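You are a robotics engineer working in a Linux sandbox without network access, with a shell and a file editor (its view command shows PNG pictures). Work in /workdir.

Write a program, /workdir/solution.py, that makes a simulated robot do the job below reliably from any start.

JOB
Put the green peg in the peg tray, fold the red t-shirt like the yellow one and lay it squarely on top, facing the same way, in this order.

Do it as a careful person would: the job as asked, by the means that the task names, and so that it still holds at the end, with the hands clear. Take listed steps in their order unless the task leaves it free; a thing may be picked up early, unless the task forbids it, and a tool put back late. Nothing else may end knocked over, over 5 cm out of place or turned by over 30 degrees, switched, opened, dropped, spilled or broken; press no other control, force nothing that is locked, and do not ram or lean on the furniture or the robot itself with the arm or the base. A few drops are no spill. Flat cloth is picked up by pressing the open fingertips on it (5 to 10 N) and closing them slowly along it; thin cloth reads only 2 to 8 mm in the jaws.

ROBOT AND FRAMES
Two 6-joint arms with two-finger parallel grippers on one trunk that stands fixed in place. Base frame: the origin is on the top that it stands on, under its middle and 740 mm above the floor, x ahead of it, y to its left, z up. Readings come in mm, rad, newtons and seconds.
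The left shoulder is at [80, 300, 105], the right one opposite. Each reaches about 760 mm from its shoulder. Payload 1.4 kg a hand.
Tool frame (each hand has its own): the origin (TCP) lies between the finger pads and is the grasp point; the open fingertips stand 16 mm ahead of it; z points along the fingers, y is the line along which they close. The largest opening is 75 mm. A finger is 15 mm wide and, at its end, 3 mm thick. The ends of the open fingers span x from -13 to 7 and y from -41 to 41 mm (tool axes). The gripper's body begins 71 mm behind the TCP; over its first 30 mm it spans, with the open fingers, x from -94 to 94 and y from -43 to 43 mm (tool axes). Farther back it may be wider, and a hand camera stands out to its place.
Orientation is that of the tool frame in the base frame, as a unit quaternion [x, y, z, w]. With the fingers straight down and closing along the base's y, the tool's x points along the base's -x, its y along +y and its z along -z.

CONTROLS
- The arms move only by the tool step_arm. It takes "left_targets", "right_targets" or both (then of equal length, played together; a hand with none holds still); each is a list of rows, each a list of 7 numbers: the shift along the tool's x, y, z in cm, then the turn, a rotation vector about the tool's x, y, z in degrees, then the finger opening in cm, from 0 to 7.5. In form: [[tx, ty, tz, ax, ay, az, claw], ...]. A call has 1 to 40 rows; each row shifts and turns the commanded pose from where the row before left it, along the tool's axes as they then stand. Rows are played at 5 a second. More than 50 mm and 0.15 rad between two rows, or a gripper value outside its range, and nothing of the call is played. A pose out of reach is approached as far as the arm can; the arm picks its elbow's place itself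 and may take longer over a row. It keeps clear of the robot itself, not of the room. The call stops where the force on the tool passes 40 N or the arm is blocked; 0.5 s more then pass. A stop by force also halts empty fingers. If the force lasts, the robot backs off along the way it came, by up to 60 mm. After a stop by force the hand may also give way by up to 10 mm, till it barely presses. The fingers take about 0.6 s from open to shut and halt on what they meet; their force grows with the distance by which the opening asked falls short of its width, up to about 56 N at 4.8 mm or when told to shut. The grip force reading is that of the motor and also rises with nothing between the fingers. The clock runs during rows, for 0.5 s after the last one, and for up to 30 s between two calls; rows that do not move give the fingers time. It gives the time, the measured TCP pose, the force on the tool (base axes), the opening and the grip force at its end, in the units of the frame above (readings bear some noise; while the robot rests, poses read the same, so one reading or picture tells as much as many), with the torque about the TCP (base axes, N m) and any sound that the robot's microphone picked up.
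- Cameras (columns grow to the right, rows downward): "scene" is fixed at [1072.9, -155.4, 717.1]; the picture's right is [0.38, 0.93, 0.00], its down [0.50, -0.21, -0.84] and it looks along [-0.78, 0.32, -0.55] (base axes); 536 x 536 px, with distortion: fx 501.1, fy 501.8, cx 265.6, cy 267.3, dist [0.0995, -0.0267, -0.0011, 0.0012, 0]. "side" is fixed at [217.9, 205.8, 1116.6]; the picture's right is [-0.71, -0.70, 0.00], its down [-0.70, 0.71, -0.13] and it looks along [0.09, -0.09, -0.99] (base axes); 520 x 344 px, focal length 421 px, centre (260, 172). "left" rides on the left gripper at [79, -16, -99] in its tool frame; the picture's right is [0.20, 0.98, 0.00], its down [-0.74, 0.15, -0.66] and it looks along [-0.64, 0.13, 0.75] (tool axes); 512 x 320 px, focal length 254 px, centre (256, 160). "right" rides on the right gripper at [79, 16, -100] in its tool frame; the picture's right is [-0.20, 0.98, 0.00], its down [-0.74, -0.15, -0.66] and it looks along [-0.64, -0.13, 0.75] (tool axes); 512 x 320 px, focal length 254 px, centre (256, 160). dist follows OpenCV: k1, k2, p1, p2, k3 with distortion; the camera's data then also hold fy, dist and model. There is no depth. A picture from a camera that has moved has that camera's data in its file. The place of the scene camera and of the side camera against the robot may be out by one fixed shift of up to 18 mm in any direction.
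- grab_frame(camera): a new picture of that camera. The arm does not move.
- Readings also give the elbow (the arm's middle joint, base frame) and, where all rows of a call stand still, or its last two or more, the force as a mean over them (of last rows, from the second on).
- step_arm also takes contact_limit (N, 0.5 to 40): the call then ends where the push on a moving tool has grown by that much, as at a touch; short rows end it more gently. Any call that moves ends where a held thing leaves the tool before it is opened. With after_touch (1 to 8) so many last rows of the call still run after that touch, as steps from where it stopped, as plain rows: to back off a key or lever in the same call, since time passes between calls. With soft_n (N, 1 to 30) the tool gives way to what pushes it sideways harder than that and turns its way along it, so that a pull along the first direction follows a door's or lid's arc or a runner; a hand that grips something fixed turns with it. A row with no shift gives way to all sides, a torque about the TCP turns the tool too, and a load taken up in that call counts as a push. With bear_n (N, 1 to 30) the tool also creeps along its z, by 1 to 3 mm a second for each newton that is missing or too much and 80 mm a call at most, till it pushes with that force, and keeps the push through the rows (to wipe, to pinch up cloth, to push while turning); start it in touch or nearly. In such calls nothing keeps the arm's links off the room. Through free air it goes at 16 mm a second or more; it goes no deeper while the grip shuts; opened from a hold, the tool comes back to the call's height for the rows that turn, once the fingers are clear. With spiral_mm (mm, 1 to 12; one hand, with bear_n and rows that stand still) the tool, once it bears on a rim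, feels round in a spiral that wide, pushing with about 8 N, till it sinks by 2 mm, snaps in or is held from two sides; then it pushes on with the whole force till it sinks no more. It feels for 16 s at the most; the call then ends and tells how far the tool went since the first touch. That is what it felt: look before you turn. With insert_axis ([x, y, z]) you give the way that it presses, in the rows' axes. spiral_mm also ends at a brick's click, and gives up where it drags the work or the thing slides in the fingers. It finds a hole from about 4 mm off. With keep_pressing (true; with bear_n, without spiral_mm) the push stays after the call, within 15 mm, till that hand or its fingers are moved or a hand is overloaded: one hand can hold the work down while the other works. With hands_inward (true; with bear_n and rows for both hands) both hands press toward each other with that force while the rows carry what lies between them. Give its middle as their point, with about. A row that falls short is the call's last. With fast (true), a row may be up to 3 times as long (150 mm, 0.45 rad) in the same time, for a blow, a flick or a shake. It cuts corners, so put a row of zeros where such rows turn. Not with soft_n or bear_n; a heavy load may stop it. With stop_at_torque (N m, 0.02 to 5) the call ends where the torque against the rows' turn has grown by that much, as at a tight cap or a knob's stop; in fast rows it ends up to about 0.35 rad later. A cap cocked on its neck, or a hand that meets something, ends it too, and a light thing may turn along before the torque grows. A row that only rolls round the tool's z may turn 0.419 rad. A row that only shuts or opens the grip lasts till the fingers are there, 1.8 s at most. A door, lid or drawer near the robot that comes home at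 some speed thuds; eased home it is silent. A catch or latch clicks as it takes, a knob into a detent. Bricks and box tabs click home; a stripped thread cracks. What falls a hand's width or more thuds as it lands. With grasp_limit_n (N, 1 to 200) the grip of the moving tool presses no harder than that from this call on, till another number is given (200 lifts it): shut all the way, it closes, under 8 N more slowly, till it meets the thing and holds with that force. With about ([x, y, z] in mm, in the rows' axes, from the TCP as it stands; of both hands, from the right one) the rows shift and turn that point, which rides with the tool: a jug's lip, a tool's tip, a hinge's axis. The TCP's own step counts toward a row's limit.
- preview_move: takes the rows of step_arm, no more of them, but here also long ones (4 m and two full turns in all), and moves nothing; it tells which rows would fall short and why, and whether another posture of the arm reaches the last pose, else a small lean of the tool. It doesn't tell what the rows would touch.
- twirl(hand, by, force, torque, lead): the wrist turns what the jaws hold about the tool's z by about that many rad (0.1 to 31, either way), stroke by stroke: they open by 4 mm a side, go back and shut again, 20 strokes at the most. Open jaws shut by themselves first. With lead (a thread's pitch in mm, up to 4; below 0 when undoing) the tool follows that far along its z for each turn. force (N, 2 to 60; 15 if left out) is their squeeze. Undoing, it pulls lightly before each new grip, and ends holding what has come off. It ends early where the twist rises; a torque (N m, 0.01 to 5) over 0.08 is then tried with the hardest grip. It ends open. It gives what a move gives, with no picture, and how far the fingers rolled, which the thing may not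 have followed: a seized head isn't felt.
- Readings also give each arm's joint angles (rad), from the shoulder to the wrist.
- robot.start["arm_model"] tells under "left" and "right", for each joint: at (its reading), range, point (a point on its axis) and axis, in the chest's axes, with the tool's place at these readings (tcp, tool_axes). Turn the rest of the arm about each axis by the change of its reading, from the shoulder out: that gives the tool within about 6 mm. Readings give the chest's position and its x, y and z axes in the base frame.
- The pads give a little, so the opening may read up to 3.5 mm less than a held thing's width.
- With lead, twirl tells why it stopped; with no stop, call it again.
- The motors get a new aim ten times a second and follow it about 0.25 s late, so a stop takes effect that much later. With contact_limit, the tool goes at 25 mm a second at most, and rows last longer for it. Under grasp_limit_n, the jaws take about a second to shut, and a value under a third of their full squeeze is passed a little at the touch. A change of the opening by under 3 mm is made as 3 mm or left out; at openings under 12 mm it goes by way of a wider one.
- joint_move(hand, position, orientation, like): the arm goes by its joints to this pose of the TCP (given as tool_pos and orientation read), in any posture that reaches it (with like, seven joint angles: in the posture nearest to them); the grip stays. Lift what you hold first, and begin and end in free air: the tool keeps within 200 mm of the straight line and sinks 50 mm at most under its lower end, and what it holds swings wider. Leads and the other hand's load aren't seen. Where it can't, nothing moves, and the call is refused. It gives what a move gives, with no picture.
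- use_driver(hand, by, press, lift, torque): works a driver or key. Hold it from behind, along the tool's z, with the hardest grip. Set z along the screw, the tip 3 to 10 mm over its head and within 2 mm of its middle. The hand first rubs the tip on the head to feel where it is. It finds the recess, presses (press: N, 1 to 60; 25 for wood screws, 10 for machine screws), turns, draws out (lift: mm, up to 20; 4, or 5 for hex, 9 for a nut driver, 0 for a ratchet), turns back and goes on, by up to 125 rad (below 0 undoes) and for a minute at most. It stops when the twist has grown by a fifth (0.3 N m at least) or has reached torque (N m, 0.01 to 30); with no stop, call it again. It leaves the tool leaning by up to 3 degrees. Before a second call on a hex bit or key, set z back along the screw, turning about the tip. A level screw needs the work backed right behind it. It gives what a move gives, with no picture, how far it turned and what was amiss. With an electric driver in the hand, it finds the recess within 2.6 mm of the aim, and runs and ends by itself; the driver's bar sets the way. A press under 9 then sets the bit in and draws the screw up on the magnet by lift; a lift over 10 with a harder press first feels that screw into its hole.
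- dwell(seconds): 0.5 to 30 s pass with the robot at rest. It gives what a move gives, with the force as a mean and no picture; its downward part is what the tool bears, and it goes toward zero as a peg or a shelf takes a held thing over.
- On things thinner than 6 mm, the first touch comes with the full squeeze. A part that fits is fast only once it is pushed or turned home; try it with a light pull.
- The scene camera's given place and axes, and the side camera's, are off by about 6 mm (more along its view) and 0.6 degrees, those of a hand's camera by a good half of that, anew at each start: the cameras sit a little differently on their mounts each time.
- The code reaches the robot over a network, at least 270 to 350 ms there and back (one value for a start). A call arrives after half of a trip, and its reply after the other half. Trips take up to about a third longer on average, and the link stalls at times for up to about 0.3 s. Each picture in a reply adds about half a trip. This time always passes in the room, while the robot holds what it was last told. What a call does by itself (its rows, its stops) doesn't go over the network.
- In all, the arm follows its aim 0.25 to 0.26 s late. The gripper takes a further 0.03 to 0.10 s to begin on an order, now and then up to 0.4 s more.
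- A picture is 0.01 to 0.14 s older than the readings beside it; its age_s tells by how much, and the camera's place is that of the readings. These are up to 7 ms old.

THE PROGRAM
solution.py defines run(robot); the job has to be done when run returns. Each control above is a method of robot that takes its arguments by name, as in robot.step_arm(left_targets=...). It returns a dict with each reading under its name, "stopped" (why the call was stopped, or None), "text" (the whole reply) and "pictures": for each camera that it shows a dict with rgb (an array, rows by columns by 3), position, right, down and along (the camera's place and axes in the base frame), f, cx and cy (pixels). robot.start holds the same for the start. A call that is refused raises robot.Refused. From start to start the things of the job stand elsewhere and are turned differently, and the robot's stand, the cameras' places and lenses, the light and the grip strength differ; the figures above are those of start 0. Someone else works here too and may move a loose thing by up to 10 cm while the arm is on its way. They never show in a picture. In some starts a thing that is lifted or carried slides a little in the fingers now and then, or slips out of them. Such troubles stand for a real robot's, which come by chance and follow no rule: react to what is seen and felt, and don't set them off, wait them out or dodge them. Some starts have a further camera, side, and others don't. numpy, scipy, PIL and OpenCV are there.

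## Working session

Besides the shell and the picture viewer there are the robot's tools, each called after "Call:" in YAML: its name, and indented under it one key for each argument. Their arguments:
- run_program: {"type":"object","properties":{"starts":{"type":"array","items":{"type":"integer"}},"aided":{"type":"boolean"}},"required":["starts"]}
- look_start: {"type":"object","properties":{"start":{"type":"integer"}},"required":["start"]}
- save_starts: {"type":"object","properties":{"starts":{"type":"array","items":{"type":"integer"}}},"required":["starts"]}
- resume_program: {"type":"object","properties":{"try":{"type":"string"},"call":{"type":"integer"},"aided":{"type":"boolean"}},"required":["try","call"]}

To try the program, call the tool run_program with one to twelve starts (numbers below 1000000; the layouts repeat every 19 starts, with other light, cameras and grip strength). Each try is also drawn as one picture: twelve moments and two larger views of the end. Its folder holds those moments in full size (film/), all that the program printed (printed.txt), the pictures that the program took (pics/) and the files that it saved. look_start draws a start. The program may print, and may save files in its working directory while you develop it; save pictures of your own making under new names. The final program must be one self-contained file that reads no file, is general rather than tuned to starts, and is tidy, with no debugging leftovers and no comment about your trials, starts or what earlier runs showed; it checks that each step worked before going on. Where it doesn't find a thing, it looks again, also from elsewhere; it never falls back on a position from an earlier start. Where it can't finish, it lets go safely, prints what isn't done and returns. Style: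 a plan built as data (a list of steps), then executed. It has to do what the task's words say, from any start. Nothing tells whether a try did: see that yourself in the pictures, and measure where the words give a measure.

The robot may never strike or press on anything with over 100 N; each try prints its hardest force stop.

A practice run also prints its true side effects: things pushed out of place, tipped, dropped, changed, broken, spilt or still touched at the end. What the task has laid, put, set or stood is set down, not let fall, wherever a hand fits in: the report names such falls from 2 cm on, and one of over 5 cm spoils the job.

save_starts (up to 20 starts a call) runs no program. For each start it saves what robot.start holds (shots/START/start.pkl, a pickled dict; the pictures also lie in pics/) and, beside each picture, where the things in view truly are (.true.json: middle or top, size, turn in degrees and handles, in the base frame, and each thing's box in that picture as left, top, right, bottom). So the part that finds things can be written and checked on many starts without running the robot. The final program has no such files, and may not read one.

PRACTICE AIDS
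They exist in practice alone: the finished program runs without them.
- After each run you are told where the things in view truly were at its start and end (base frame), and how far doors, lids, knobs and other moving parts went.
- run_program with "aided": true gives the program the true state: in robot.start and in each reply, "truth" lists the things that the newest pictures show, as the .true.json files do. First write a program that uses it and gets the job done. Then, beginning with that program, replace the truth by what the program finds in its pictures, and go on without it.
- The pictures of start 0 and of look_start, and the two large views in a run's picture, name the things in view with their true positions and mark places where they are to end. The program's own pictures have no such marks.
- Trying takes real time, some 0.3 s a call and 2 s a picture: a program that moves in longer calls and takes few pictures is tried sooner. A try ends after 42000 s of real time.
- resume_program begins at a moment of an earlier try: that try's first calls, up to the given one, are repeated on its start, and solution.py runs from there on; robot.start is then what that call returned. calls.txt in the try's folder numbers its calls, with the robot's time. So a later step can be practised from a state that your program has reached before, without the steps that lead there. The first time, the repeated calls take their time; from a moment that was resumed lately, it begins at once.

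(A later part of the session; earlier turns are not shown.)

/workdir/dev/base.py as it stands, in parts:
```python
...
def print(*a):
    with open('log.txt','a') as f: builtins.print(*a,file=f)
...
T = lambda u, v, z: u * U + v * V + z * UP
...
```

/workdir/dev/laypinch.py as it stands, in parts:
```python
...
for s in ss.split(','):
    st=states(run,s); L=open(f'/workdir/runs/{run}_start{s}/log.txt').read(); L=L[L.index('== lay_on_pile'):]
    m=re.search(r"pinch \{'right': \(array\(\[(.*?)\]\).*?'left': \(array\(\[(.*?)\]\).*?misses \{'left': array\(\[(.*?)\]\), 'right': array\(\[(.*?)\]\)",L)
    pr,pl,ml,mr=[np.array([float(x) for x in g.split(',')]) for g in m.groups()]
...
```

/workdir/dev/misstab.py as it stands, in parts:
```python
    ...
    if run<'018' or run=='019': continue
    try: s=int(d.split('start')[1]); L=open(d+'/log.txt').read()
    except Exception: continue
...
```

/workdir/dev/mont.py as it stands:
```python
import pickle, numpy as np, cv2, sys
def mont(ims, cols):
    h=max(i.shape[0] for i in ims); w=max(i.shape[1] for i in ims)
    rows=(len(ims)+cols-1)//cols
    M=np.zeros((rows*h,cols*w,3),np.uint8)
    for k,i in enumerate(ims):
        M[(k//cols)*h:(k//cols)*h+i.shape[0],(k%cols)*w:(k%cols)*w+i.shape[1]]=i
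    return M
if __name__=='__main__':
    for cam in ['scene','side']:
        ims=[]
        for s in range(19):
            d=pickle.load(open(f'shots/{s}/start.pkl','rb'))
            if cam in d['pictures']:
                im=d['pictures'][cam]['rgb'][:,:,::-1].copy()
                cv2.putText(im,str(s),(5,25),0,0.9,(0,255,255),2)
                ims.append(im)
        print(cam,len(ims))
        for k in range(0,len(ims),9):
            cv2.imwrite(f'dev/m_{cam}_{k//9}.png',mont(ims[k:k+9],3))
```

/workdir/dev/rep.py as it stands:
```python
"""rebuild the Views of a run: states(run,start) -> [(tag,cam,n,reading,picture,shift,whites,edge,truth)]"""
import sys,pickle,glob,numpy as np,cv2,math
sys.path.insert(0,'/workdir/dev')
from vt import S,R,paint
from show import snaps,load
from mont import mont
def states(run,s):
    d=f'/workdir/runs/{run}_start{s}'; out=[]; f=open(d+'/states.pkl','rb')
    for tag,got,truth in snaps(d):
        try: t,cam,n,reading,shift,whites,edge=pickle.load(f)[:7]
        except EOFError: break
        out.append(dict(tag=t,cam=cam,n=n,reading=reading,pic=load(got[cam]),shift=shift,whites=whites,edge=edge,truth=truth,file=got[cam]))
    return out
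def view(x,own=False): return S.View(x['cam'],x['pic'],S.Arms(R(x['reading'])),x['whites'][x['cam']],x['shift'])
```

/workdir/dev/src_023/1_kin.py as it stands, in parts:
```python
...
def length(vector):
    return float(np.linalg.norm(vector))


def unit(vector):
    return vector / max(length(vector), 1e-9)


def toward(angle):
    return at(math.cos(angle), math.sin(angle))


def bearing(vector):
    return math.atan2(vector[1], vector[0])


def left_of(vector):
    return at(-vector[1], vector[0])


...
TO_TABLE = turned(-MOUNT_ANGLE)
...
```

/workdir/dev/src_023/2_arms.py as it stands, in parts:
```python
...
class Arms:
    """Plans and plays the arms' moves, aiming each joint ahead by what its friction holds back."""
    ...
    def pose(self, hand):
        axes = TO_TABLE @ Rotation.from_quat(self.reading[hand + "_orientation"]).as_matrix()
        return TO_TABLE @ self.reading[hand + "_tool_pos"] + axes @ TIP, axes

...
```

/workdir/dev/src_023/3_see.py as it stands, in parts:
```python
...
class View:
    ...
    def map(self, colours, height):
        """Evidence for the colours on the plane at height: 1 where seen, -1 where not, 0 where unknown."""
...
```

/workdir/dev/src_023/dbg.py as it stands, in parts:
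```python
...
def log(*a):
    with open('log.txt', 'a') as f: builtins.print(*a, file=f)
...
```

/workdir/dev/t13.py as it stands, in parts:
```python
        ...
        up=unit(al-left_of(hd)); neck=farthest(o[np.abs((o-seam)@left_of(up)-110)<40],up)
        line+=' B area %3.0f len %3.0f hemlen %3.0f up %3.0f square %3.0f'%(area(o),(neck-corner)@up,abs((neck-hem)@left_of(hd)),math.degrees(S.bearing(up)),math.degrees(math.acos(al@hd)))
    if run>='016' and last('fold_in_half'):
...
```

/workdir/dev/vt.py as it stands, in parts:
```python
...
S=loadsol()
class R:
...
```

View /workdir/dev/o1.png

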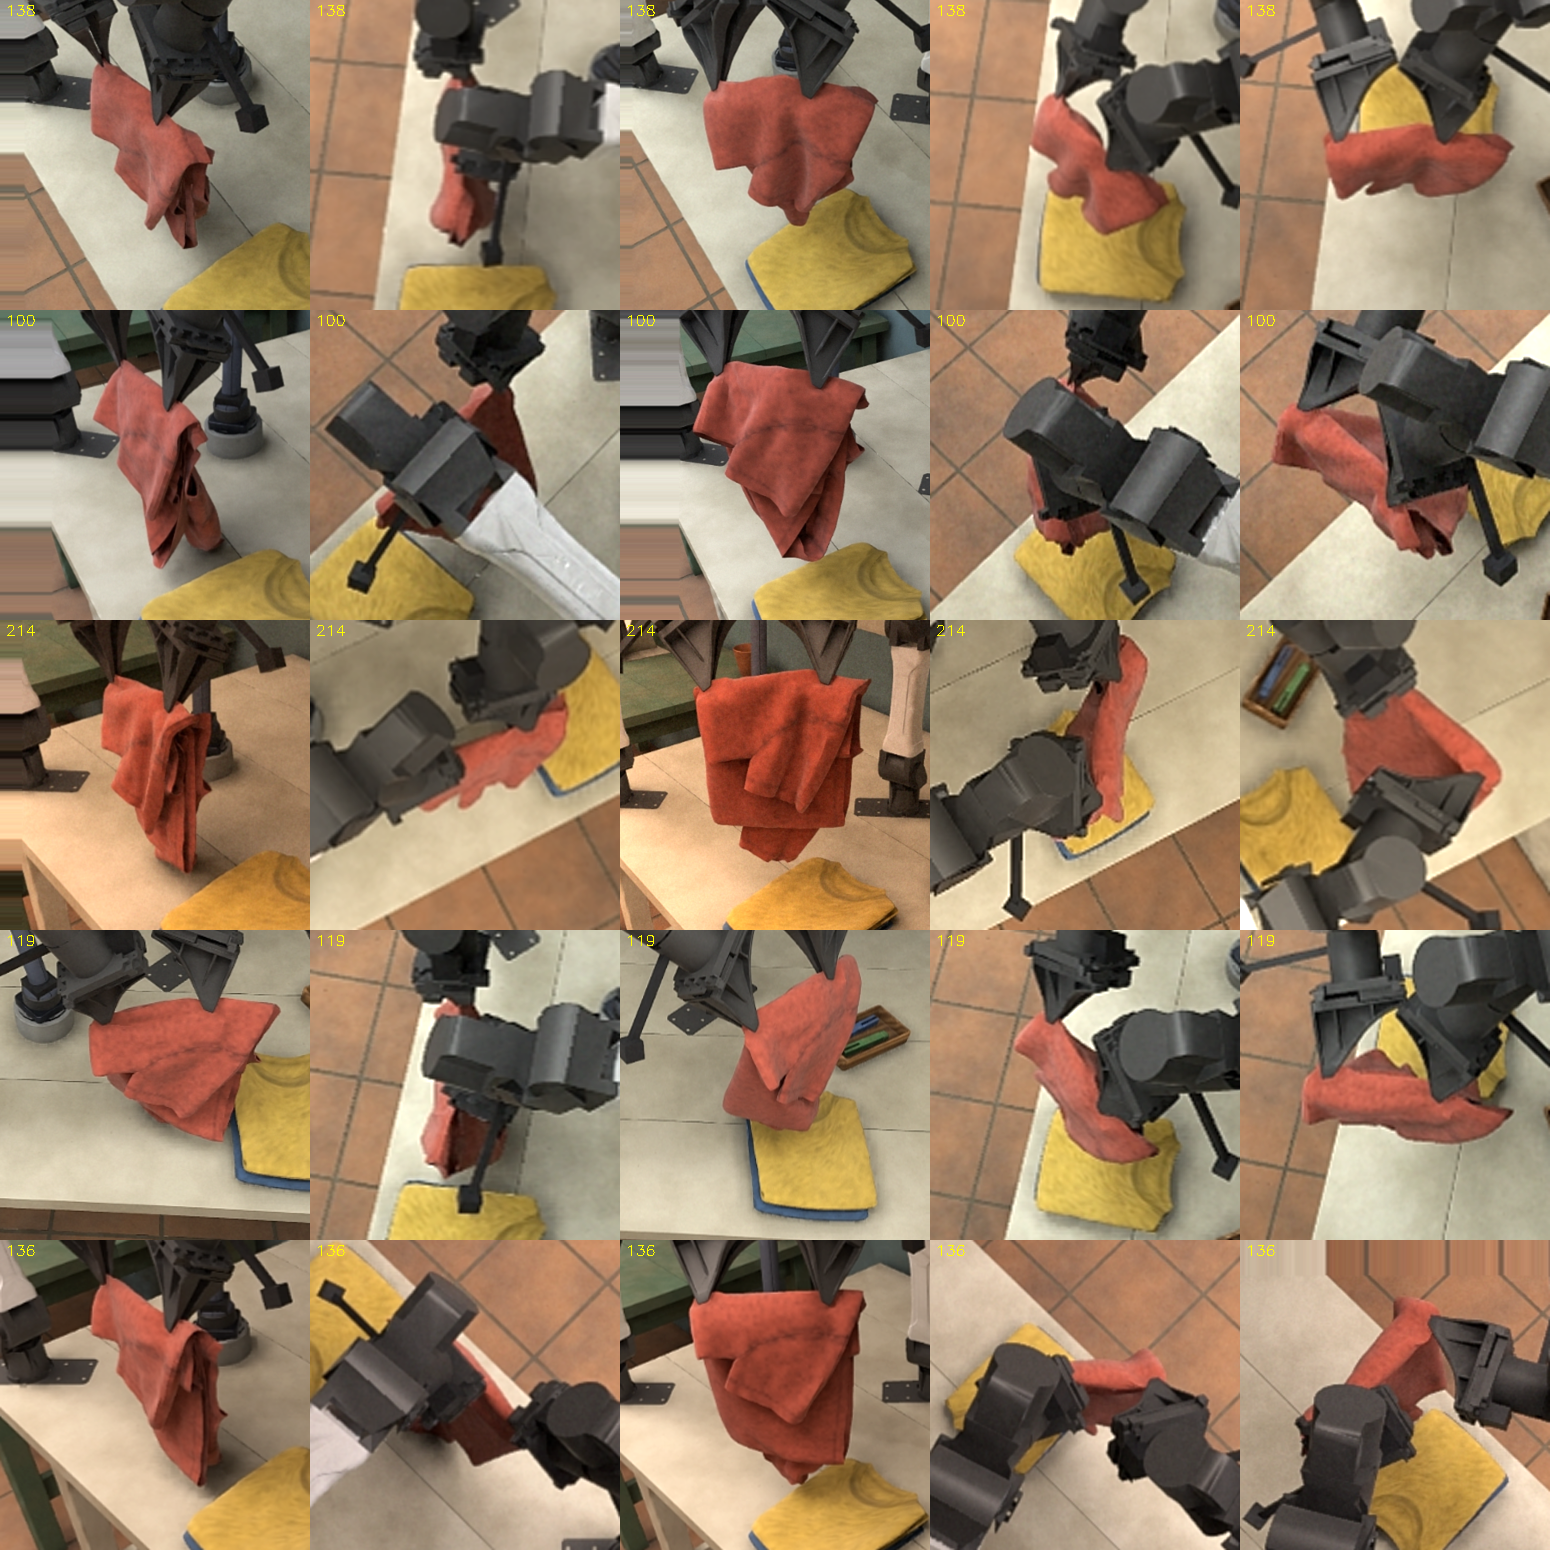

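```bash
cd /workdir; python3 - <<'E'
import sys; sys.path.insert(0,'/workdir/dev')
from rep import *
np.set_printoptions(precision=0,suppress=True,linewidth=220)
for s in '138,100,214,119,233,195,176,136,174,127,103,125'.split(','):
    xs=[x for x in states('024',s) if x['tag']=='hang_lay' and x['cam']=='scene']
    for x in xs[-3:-1]:
        a=S.Arms(R(x['reading'])); l,r=a.pose('left')[0],a.pose('right')[0]; m=(l+r)/2
        t=x['truth']['red t-shirt']; P=np.array([S.TO_TABLE@p for p in t['own_corners']+[t['neck']]])-m
        print(s.rjust(4),'hands',m,'span %.0f'%S.length(l-r),' '.join(f"{n}{p}" for n,p in zip(['h0','h1','s2','s3','n'],P)),'top',round(t['top_z']-m[2]))
E
```

```text
 138 hands [ 489. -206.  362.] span 127 h0[  12.  107. -183.] h1[ 23. 105. -91.] s2[  41.   51. -153.] s3[ -31.   27. -228.] n[-13. 128. -26.] top 27
 138 hands [ 242. -186.  207.] span 132 h0[  -1.   89. -201.] h1[  16.   92. -114.] s2[  18.   42. -177.] s3[  -4.    6. -197.] n[ -7. 124. -37.] top 24
 100 hands [ 486. -219.  361.] span 149 h0[  56.   69. -203.] h1[ 20.  84. -67.] s2[  50.   50. -134.] s3[ -44.   34. -257.] n[  2. 128. -34.] top 29
 100 hands [ 238. -194.  207.] span 152 h0[ 127.   52. -148.] h1[ 28.  72. -87.] s2[  71.   36. -143.] s3[ 127.   11. -164.] n[-13. 119. -52.] top 17
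 214 hands [ 490. -184.  368.] span 156 h0[  -6.   69. -213.] h1[  5.  98. -92.] s2[  47.   25. -140.] s3[  -8.   -5. -268.] n[-25. 122. -48.] top 29
 214 hands [ 241. -188.  208.] span 156 h0[  63.  101. -166.] h1[  4. 106. -86.] s2[  43.   47. -148.] s3[ 114.   31. -159.] n[-43. 114. -34.] top 26
 119 hands [ 489. -212.  360.] span 129 h0[  32.   82. -210.] h1[ 35. 104. -72.] s2[  57.   31. -130.] s3[ -38.   43. -258.] n[  9. 123. -42.] top 28
 119 hands [ 239. -183.  210.] span 133 h0[ 115.   76. -167.] h1[ 40.  97. -88.] s2[  69.   31. -143.] s3[ 131.   22. -167.] n[ 18. 117. -53.] top 20
 233 hands [ 505. -206.  362.] span 117 h0[  18.   99. -239.] h1[ 31. 116. -39.] s2[  42.  -16. -123.] s3[ -49.   56. -264.] n[-14. 119. -21.] top 30
 233 hands [ 258. -185.  207.] span 122 h0[ 148.   58. -149.] h1[ 28. 108. -65.] s2[  38.  -35. -136.] s3[ 147.   21. -164.] n[-17. 111. -39.] top 23
 195 hands [ 502. -219.  362.] span 131 h0[  27.   98. -236.] h1[ 17. 104. -35.] s2[  43.   19. -117.] s3[ -25.   63. -280.] n[-23. 131. -47.] top 25
 195 hands [ 253. -202.  209.] span 134 h0[ 157.   68. -150.] h1[ 21.  92. -50.] s2[  66.    4. -126.] s3[ 161.   56. -159.] n[ -2. 124. -61.] top 19
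 176 hands [ 493. -212.  364.] span 156 h0[  15.   98. -213.] h1[ 38. 108. -59.] s2[  50.   38. -136.] s3[ -24.   29. -269.] n[ -8. 130. -43.] top 25
 176 hands [ 246. -184.  209.] span 163 h0[ 119.   79. -157.] h1[ 39. 103. -70.] s2[  64.   39. -146.] s3[ 159.    6. -166.] n[ -4. 129. -48.] top 21
 136 hands [ 490. -204.  364.] span 149 h0[  24.   85. -226.] h1[ 17. 114. -58.] s2[  40.   32. -128.] s3[ -10.   25. -271.] n[-24. 125. -45.] top 25
 136 hands [ 244. -186.  211.] span 149 h0[ 117.   76. -165.] h1[ 21. 109. -73.] s2[  45.   31. -146.] s3[ 161.   27. -161.] n[ -8. 126. -62.] top 16
 174 hands [ 499. -200.  364.] span 141 h0[  12.   84. -240.] h1[ 22. 115. -44.] s2[  57.   37. -120.] s3[ -18.   26. -284.] n[ -8. 120. -55.] top 26
 174 hands [ 250. -181.  212.] span 141 h0[ 118.   53. -162.] h1[ 12. 114. -62.] s2[  35.   29. -142.] s3[ 160.   -7. -167.] n[ -4. 116. -66.] top 20
 127 hands [ 509. -196.  371.] span 121 h0[  24.   95. -232.] h1[ 28. 117. -68.] s2[  52.   29. -135.] s3[ -22.    8. -300.] n[  8. 112. -69.] top 15
 127 hands [ 258. -158.  222.] span 117 h0[ 117.   77. -175.] h1[ 32. 115. -77.] s2[  46.   31. -149.] s3[ 158.  -20. -179.] n[ 11. 112. -73.] top 11
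 103 hands [ 512. -188.  361.] span 125 h0[  24.   70. -255.] h1[ 14. 102. -34.] s2[  51.   11. -116.] s3[ -16.   30. -305.] n[ -6. 118. -67.] top 16
 103 hands [ 262. -174.  218.] span 123 h0[ 138.   58. -155.] h1[ 25.  97. -45.] s2[  46.   14. -133.] s3[ 182.   29. -167.] n[  7. 114. -74.] top 15
 125 hands [ 516. -226.  354.] span 149 h0[  51.   62. -229.] h1[ 39. 108. -66.] s2[  46.   38. -143.] s3[ -33.   11. -279.] n[ 27. 132. -68.] top 13
 125 hands [ 278. -166.  198.] span 146 h0[ 123.   72. -157.] h1[ 38. 115. -69.] s2[  55.   55. -149.] s3[ 148.   -5. -176.] n[ 22. 140. -62.] top 15
```

```bash
cd /workdir; cat dev/fin.py; python3 dev/fin.py 022; cp dev/o.png dev/o1.png; python3 dev/fin.py 024
```

```text
"""python3 dev/fin.py RUN: packet against the pile, after laying and at the end"""
import sys; sys.path.insert(0,'/workdir/dev')
from rep import *
run=sys.argv[1]; only=sys.argv[2:]; ims=[]
for d in sorted(glob.glob(f'/workdir/runs/{run}_start*'),key=lambda d:int(d.split('start')[1])):
    s=d.split('start')[1]
    if only and s not in only: continue
    st=states(run,s); side=[x for x in st if x['cam']=='side' and x['tag']!='slab']
    names=[x['tag'] for x in side]
    if 'lay_on_pile' not in names: continue
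    lay=[x for x in side if x['tag']=='lay_on_pile'][-1]; end=side[-1]; sc=[x for x in st if x['cam']=='scene' and x['tag']=='lay_on_pile']
    line=f'{s:>4}'
    for x in (lay,end):
        T=x['truth']; r=T['red t-shirt']; c=S.TO_TABLE@r['centre']; cs=np.array([S.TO_TABLE@p for p in r['corners']])
        Vv,Uu=np.meshgrid(np.arange(c[1]+160,c[1]-160,-1.),np.arange(c[0]-150,c[0]+150,1.),indexing='ij'); v=view(x)
        im=cv2.remap(v.picture['rgb'][:,:,::-1].copy(),v.pixels(np.dstack([Uu,Vv,0*Uu+55])),None,cv2.INTER_CUBIC); im=np.uint8(np.clip(im*(170/max(1,np.percentile(im,80))),0,255))
        px=lambda p:(int(p[0]-c[0]+150),int(c[1]+160-p[1]))
        if x is lay:
            cl=c
            y=T['folded yellow t-shirt']; yc=S.TO_TABLE@y['centre']; a=math.radians(y['yaw']+45); up=S.toward(a); rt=-S.left_of(up)
            cv2.polylines(im,[np.array([px(p) for p in cs])],True,(0,255,0),1)
            cv2.polylines(im,[np.array([px(yc+p[0]*up+p[1]*rt) for p in S.corners_of((216,176))])],True,(0,255,255),1)
            q=[((p-yc)@rt,(p-yc)@up) for p in cs]; q.sort(key=lambda p:math.atan2(p[1],p[0])); n=S.TO_TABLE@r['neck']-yc
            line+=' LL LR UR UL '+' '.join('(%+4.0f %+4.0f)'%p for p in q)+' neck (%+4.0f %+4.0f z%2.0f) mid (%+3.0f %+3.0f) top %d yaw %d'%(n@rt,n@up,r['neck'][2],(c-yc)@rt,(c-yc)@up,r['top_z'],y['yaw']+45)
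        cv2.putText(im,s,(5,15),0,0.5,(0,255,255),1); ims.append(im)
    if sc:
        x=sc[-1]; v=view(x); p=v.pixels(cl[None])[0]; im=cv2.getRectSubPix(v.picture['rgb'][:,:,::-1].copy(),(225,240),tuple(map(float,p))); im=cv2.resize(im,(300,320),interpolation=cv2.INTER_CUBIC)
        ims.append(np.uint8(np.clip(im*(170/np.percentile(im,80)),0,255)))
    else: ims.append(ims[-1]*0)
    print(line)
cv2.imwrite('/workdir/dev/o.png',mont(ims,6))
 131 LL LR UR UL ( -85 -118) ( +93 -100) ( +92 +109) ( -92  +89) neck (  +8 +108 z43) mid ( +0  -8) top 76 yaw 88 LL LR UR UL ( -85 -118) ( +93 -100) ( +92 +109) ( -92  +89) neck (  +8 +108 z43) mid ( +0  -8) top 76 yaw 88
 134 LL LR UR UL ( -70 -108) ( +89 -104) ( +80 +107) ( -99  +83) neck (  +2 +109 z44) mid ( +2  -8) top 86 yaw 89
 136 LL LR UR UL ( -93  -94) (+108  -99) (+105  +94) ( -89  +99) neck ( +27 +122 z42) mid ( +8  -1) top 86 yaw 92
 137 LL LR UR UL ( -77 -114) (+101 -101) (+100  +93) ( -81  +93) neck (  +8 +105 z44) mid ( +8 -10) top 80 yaw 90
 138 LL LR UR UL (-142 -101) ( +78 -130) ( +76 +101) (-121  +47) neck ( +10  +93 z43) mid (-24 -29) top 77 yaw 92
 139 LL LR UR UL (-107 -106) ( +97  -99) ( +85 +114) (-107  +81) neck (  +8 +113 z45) mid ( -6  -6) top 73 yaw 91
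 140 LL LR UR UL ( -77 -137) (+100 -118) ( +81 +113) ( -91  +94) neck (  -6 +112 z43) mid ( -2 -25) top 74 yaw 97
 141 LL LR UR UL ( -72 -122) (+101 -101) ( +87 +110) ( -98  +91) neck (  +9  +93 z57) mid ( +4 -11) top 79 yaw 90
 142 LL LR UR UL ( -89 -118) ( +93 -110) ( +87 +102) ( -89 +100) neck (  +7  +93 z51) mid ( +1 -14) top 80 yaw 95
 144 LL LR UR UL ( -90 -114) ( +81 -105) ( +93 +110) (-103  +87) neck (  +5 +116 z41) mid ( -6  -5) top 80 yaw 92
 146 LL LR UR UL ( -88 -105) ( +98  -92) ( +88 +107) ( -94  +95) neck ( +15 +100 z53) mid ( -1  -6) top 78 yaw 86
 157 LL LR UR UL ( -88 -108) ( +94  -99) ( +97 +108) ( -93  +85) neck ( +21 +110 z55) mid ( +1  -6) top 83 yaw 88
 100 LL LR UR UL (-105 -106) ( +86 -117) ( +88  +97) ( -87  +70) neck ( +29  +95 z43) mid ( -8 -23) top 86 yaw 90
 103 LL LR UR UL (-100 -116) ( +96 -107) ( +92  +89) ( -99  +86) neck ( +11  +99 z43) mid ( -3 -15) top 79 yaw 92
 119 LL LR UR UL (-108  -88) ( +92  -99) ( +85 +111) (-112  +71) neck ( +27 +102 z43) mid ( -9  -8) top 90 yaw 91
 125 LL LR UR UL (-105 -100) ( +77 -107) ( +99 +106) ( -98  +95) neck ( +20 +111 z22) mid ( -8  -1) top 53 yaw 82
 127 LL LR UR UL ( -96 -108) ( +95 -105) ( +94 +110) ( -89 +102) neck ( +17  +99 z52) mid ( +3  -9) top 74 yaw 87
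 136 LL LR UR UL ( -90 -108) ( +93  -98) ( +93 +107) ( -99  +88) neck ( +24 +111 z49) mid ( +1  -5) top 75 yaw 91
 138 LL LR UR UL (-104 -129) ( +88 -102) ( +80 +110) (-109  +64) neck ( +32 +101 z53) mid (-10 -15) top 78 yaw 92
 174 LL LR UR UL (-112 -126) ( +89 -108) ( +95  +96) (-103  +75) neck ( +12 +100 z49) mid ( -8 -14) top 71 yaw 89
 176 LL LR UR UL (-106 -102) ( +82 -109) ( +90 +109) ( -88  +90) neck ( +25 +108 z46) mid ( -4  -7) top 75 yaw 88
 195 LL LR UR UL (-127 -155) ( -44 -339) (  +8 -125) ( +85 -331) neck ( -17 -149 z-725) mid ( -5 -244) top -657 yaw 91
 214 LL LR UR UL (-113 -119) ( +95 -104) ( +71 +119) (-151  +30) neck ( +27 +103 z46) mid ( -5 -12) top 77 yaw 95
 233 LL LR UR UL ( -95 -113) (+101 -121) ( +83  +96) ( -81  +86) neck ( +42  +87 z65) mid ( +2 -24) top 81 yaw 89
```

View /workdir/dev/o1.png

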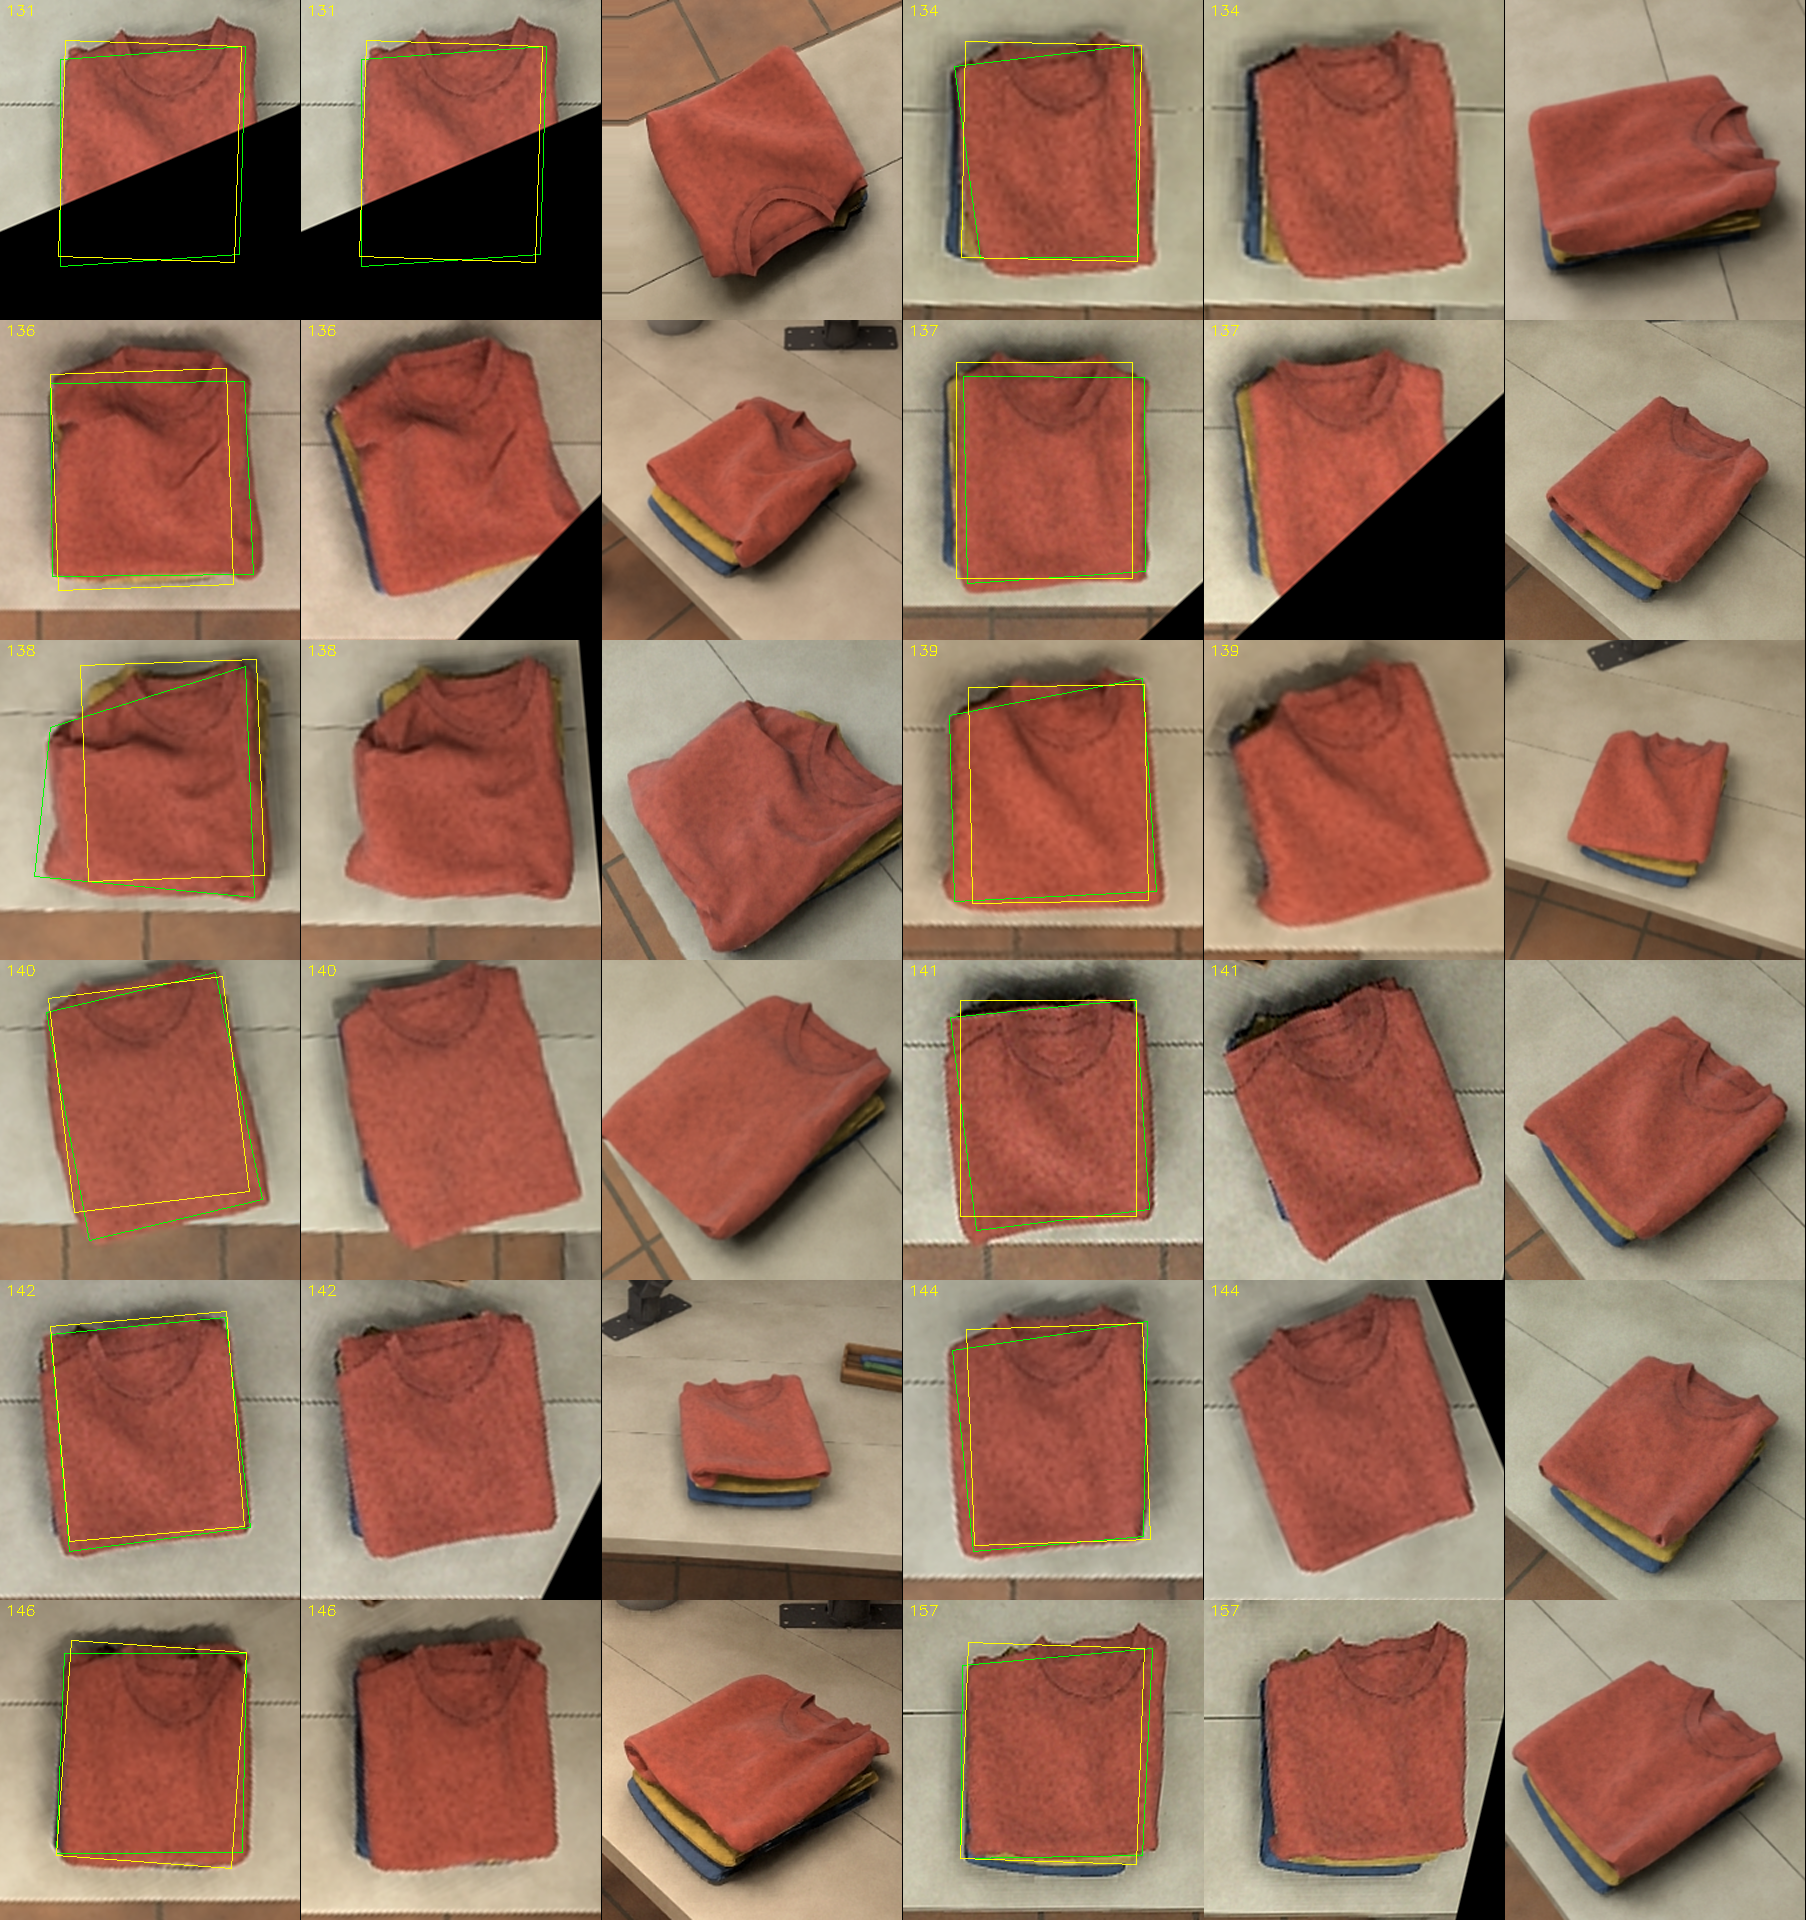

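```bash
cd /workdir; cat > dev/linetab.py <<'E'
import sys,re; sys.path.insert(0,'/workdir/dev')
from rep import *
np.set_printoptions(precision=0,suppress=True,linewidth=220)
A=lambda g:np.array([float(x) for x in g.split(',')])
for run in sys.argv[1:]:
  for d in sorted(glob.glob(f'/workdir/runs/{run}_start*'),key=lambda d:(int(d.split('start')[1])%19,d)):
    s=d.split('start')[1]; L=open(d+'/log.txt').read()
    if '== lay_on_pile' not in L: continue
    st=states(run,s); L=L[L.index('== lay_on_pile'):]
    m=re.search(r"pinch \{'right': \(array\(\[(.*?)\]\).*?'left': \(array\(\[(.*?)\]\).*?misses \{'left': array\(\[(.*?)\]\), 'right': array\(\[(.*?)\]\)",L)
    if not m: continue
    pr,pl,ml,mr=map(A,m.groups())
    c=re.findall(r"collar \[(.*?)\] -> \(array\(\[(.*?)\]\), (.*?)\)",L); neck=A(c[0][1])
    i=[i for i,x in enumerate(st) if x['tag']=='lay_on_pile'][0]; ov=[x for x in st[:i] if x['cam']=='side' and x['tag']!='slab'][-1]
    up=S.unit(pl-pr); side=S.left_of(up); tn=S.TO_TABLE@ov['truth']['red t-shirt']['neck']
    lay=[x for x in st if x['cam']=='side' and x['tag']=='lay_on_pile'][-1]; T=lay['truth']; r=T['red t-shirt']; y=T['folded yellow t-shirt']; yc=S.TO_TABLE@y['centre']; rt=-S.left_of(S.toward(math.radians(y['yaw']+45)))
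    cs=sorted((S.TO_TABLE@p-yc)@rt for p in r['corners']); n=(S.TO_TABLE@r['neck']-yc)@rt
    print(run,s.rjust(4),'L%-2d'%(int(s)%19),'edge',round(st[i]['edge']),'neck-edge %3.0f'%(neck[1]-st[i]['edge']),'true %4.0f'%tn[1],'clar %.2f %.2f'%(float(c[0][2]),float(c[1][2])),'up %3.0f'%math.degrees(S.bearing(up)),'line %3.0f'%((neck-pl)@side),'pinch-edge R%3.0f L%3.0f'%(pr[1]-st[i]['edge'],pl[1]-st[i]['edge']),'miss v L%3.0f R%3.0f'%(ml[1],mr[1]),'| neck to fold1 %3.0f fold2 %3.0f'%(np.mean(cs[2:])-n,n-np.mean(cs[:2])),'edges %4.0f %3.0f'%(np.mean(cs[:2]),np.mean(cs[2:])))
E
python3 dev/linetab.py 021 022 024; grep -n "^VAR" dev/src_021/5_job.py dev/src_022/5_job.py; grep -n "left = right\|end = at" dev/src_021/5_job.py dev/src_020/5_job.py
```

```text
021  115 L1  edge -379 neck-edge 136 true -243 clar 0.46 0.35 up  -6 line  78 pinch-edge R 77 L 64 miss v L-16 R  2 | neck to fold1  81 fold2 111 edges -104  88
021  116 L2  edge -381 neck-edge 143 true -238 clar 0.76 0.57 up   0 line  78 pinch-edge R 65 L 65 miss v L  5 R 12 | neck to fold1  85 fold2  92 edges  -88  90
021  118 L4  edge -341 neck-edge 108 true -224 clar 0.62 0.73 up  -3 line  78 pinch-edge R 40 L 33 miss v L -0 R  4 | neck to fold1  92 fold2  77 edges  -79  89
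021  119 L5  edge -331 neck-edge 130 true -208 clar 0.45 0.32 up   2 line  78 pinch-edge R 45 L 50 miss v L 25 R  4 | neck to fold1  70 fold2  93 edges  -85  78
021  120 L6  edge -333 neck-edge 121 true -222 clar 0.38 0.57 up   0 line  78 pinch-edge R 43 L 43 miss v L  1 R 13 | neck to fold1  80 fold2 111 edges -103  88
021  121 L7  edge -381 neck-edge 162 true -222 clar 0.69 0.52 up   2 line  78 pinch-edge R 79 L 83 miss v L -0 R  8 | neck to fold1  80 fold2 104 edges  -80 104
021  125 L11 edge -337 neck-edge 108 true -226 clar 0.65 0.51 up  -6 line  78 pinch-edge R 49 L 36 miss v L -2 R 11 | neck to fold1  86 fold2  85 edges  -89  83
021  126 L12 edge -381 neck-edge 162 true -227 clar 0.50 0.36 up   0 line  78 pinch-edge R 83 L 84 miss v L-12 R  7 | neck to fold1  91 fold2  87 edges  -92  85
021  127 L13 edge -335 neck-edge 124 true -210 clar 0.59 0.80 up  -0 line  78 pinch-edge R 48 L 47 miss v L  2 R 14 | neck to fold1  78 fold2 104 edges  -95  87
021  129 L15 edge -385 neck-edge 158 true -222 clar 0.49 0.60 up   0 line  78 pinch-edge R 80 L 80 miss v L -4 R  8 | neck to fold1  79 fold2  98 edges  -97  80
021  130 L16 edge -381 neck-edge 157 true -226 clar 0.61 0.49 up   5 line  78 pinch-edge R 60 L 73 miss v L -6 R 14 | neck to fold1  88 fold2 104 edges  -91 100
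021  131 L17 edge -387 neck-edge 169 true -212 clar 0.40 0.50 up   0 line  78 pinch-edge R 91 L 91 miss v L  1 R  4 | neck to fold1  84 fold2  97 edges  -84  97
022  134 L1  edge -385 neck-edge 134 true -250 clar 0.56 0.69 up  -3 line  78 pinch-edge R 65 L 59 miss v L  1 R  6 | neck to fold1  82 fold2  87 edges  -84  84
022  136 L3  edge -327 neck-edge 121 true -221 clar 0.54 0.66 up   2 line  78 pinch-edge R 35 L 40 miss v L -6 R -2 | neck to fold1  79 fold2 118 edges  -91 106
022  137 L4  edge -333 neck-edge 101 true -231 clar 0.65 0.82 up  -3 line  75 pinch-edge R 37 L 30 miss v L-13 R  4 | neck to fold1  92 fold2  87 edges  -79 100
022  138 L5  edge -331 neck-edge 113 true -221 clar 0.28 0.37 up   0 line  78 pinch-edge R 35 L 35 miss v L 24 R 11 | neck to fold1  67 fold2 142 edges -131  77
022  157 L5  edge -327 neck-edge 105 true -229 clar 0.84 0.68 up   0 line  75 pinch-edge R 30 L 30 miss v L  6 R 13 | neck to fold1  74 fold2 111 edges  -91  95
022  139 L6  edge -335 neck-edge 113 true -220 clar 0.44 0.62 up  -1 line  78 pinch-edge R 39 L 36 miss v L 10 R 10 | neck to fold1  83 fold2 115 edges -107  91
022  140 L7  edge -379 neck-edge 147 true -238 clar 0.62 0.46 up  -2 line  78 pinch-edge R 76 L 72 miss v L -2 R -5 | neck to fold1  97 fold2  78 edges  -84  90
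022  141 L8  edge -333 neck-edge 111 true -221 clar 0.45 0.45 up   1 line  77 pinch-edge R 30 L 32 miss v L -1 R 15 | neck to fold1  85 fold2  94 edges  -85  94
022  142 L9  edge -381 neck-edge 130 true -252 clar 0.45 0.73 up  -5 line  78 pinch-edge R 68 L 56 miss v L-19 R 10 | neck to fold1  83 fold2  96 edges  -89  90
022  144 L11 edge -333 neck-edge 106 true -226 clar 0.60 0.61 up  -3 line  78 pinch-edge R 39 L 32 miss v L -0 R 12 | neck to fold1  82 fold2 102 edges  -96  87
022  146 L13 edge -335 neck-edge 113 true -221 clar 0.62 0.45 up   4 line  69 pinch-edge R 30 L 40 miss v L  4 R 14 | neck to fold1  78 fold2 106 edges  -91  93
022  131 L17 edge -389 neck-edge 142 true -245 clar 0.65 0.60 up  -2 line  78 pinch-edge R 71 L 66 miss v L  8 R 19 | neck to fold1  85 fold2  96 edges  -89  92
024  136 L3  edge -329 neck-edge 100 true -243 clar 0.55 0.42 up  -2 line  72 pinch-edge R 36 L 30 miss v L -2 R  4 | neck to fold1  69 fold2 118 edges  -95  93
024  174 L3  edge -331 neck-edge 106 true -223 clar 0.76 0.70 up  -1 line  77 pinch-edge R 32 L 30 miss v L  3 R 13 | neck to fold1  80 fold2 119 edges -107  92
024  100 L5  edge -329 neck-edge  99 true -226 clar 0.37 0.39 up  -2 line  72 pinch-edge R 35 L 30 miss v L 24 R 15 | neck to fold1  58 fold2 125 edges  -96  87
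024  119 L5  edge -331 neck-edge 105 true -231 clar 0.50 0.42 up  -1 line  76 pinch-edge R 32 L 30 miss v L 16 R  6 | neck to fold1  62 fold2 137 edges -110  88
024  138 L5  edge -331 neck-edge  89 true -242 clar 0.39 0.58 up  -2 line  67 pinch-edge R 30 L 25 miss v L 23 R 13 | neck to fold1  53 fold2 138 edges -107  84
024  176 L5  edge -329 neck-edge 104 true -228 clar 0.82 0.68 up  -3 line  78 pinch-edge R 37 L 30 miss v L 16 R  8 | neck to fold1  61 fold2 122 edges  -97  86
024  195 L5  edge -335 neck-edge 114 true -225 clar 0.41 0.61 up   0 line  81 pinch-edge R 33 L 33 miss v L 25 R  5 | neck to fold1  64 fold2  68 edges  -86  47
024  214 L5  edge -327 neck-edge 104 true -236 clar 0.59 0.63 up  -3 line  77 pinch-edge R 38 L 30 miss v L 14 R 12 | neck to fold1  57 fold2 159 edges -132  83
024  233 L5  edge -325 neck-edge 101 true -231 clar 0.64 0.46 up   4 line  67 pinch-edge R 22 L 31 miss v L 13 R  1 | neck to fold1  50 fold2 130 edges  -88  92
024  103 L8  edge -335 neck-edge 115 true -223 clar 0.62 0.52 up   2 line  79 pinch-edge R 30 L 34 miss v L -1 R 17 | neck to fold1  83 fold2 110 edges  -99  94
024  125 L11 edge -337 neck-edge  94 true -239 clar 0.80 0.70 up  -5 line  70 pinch-edge R 40 L 30 miss v L -2 R 12 | neck to fold1  68 fold2 122 edges -102  88
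024  127 L13 edge -335 neck-edge 114 true -222 clar 0.53 0.68 up   0 line  81 pinch-edge R 33 L 33 miss v L  3 R 14 | neck to fold1  78 fold2 109 edges  -92  94
dev/src_021/5_job.py:5:VAR = dict(length=219, line=78, apex=151, high=168, skew=8, end=68, taut=8, inset=18, drift=25, half=2.9, lay=(3.2, 4.3))
dev/src_022/5_job.py:5:VAR = dict(length=219, line=78, apex=151, high=168, skew=8, end=68, taut=8, inset=18, drift=25, half=2.9, lay=(3.2, 4.3))
dev/src_021/5_job.py:260:        left = right + across * min(np.clip((neck - right) @ across - 178 - edge, 185, 250), length(left - right))
dev/src_021/5_job.py:264:        end = at(100, min(-104 - span / 2, edge + 165))
dev/src_020/5_job.py:249:        left = right + across * min(np.clip((neck - right) @ across - 178 - edge, 185, 250), length(left - right))
dev/src_020/5_job.py:252:        end = at(100, min(-104 - span / 2, edge + 165))
```

```bash
cd /workdir; python3 dev/last.py 021 fold_in_half res=1.7 u0=30 u1=400 v0=-400 v1=60 cols=6; cp dev/o.png dev/o1.png; python3 dev/last.py 022 fold_in_half res=1.7 u0=30 u1=400 v0=-400 v1=60 cols=6; cp dev/o.png dev/o2.png; python3 dev/last.py 024 fold_in_half res=1.7 u0=30 u1=400 v0=-400 v1=60 cols=6; python3 -c "
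import cv2,numpy as np
cv2.imwrite('dev/o.png',np.vstack([cv2.imread(f'dev/{n}.png') for n in ('o1','o2','o')]))"
```

```text
(no output)
```

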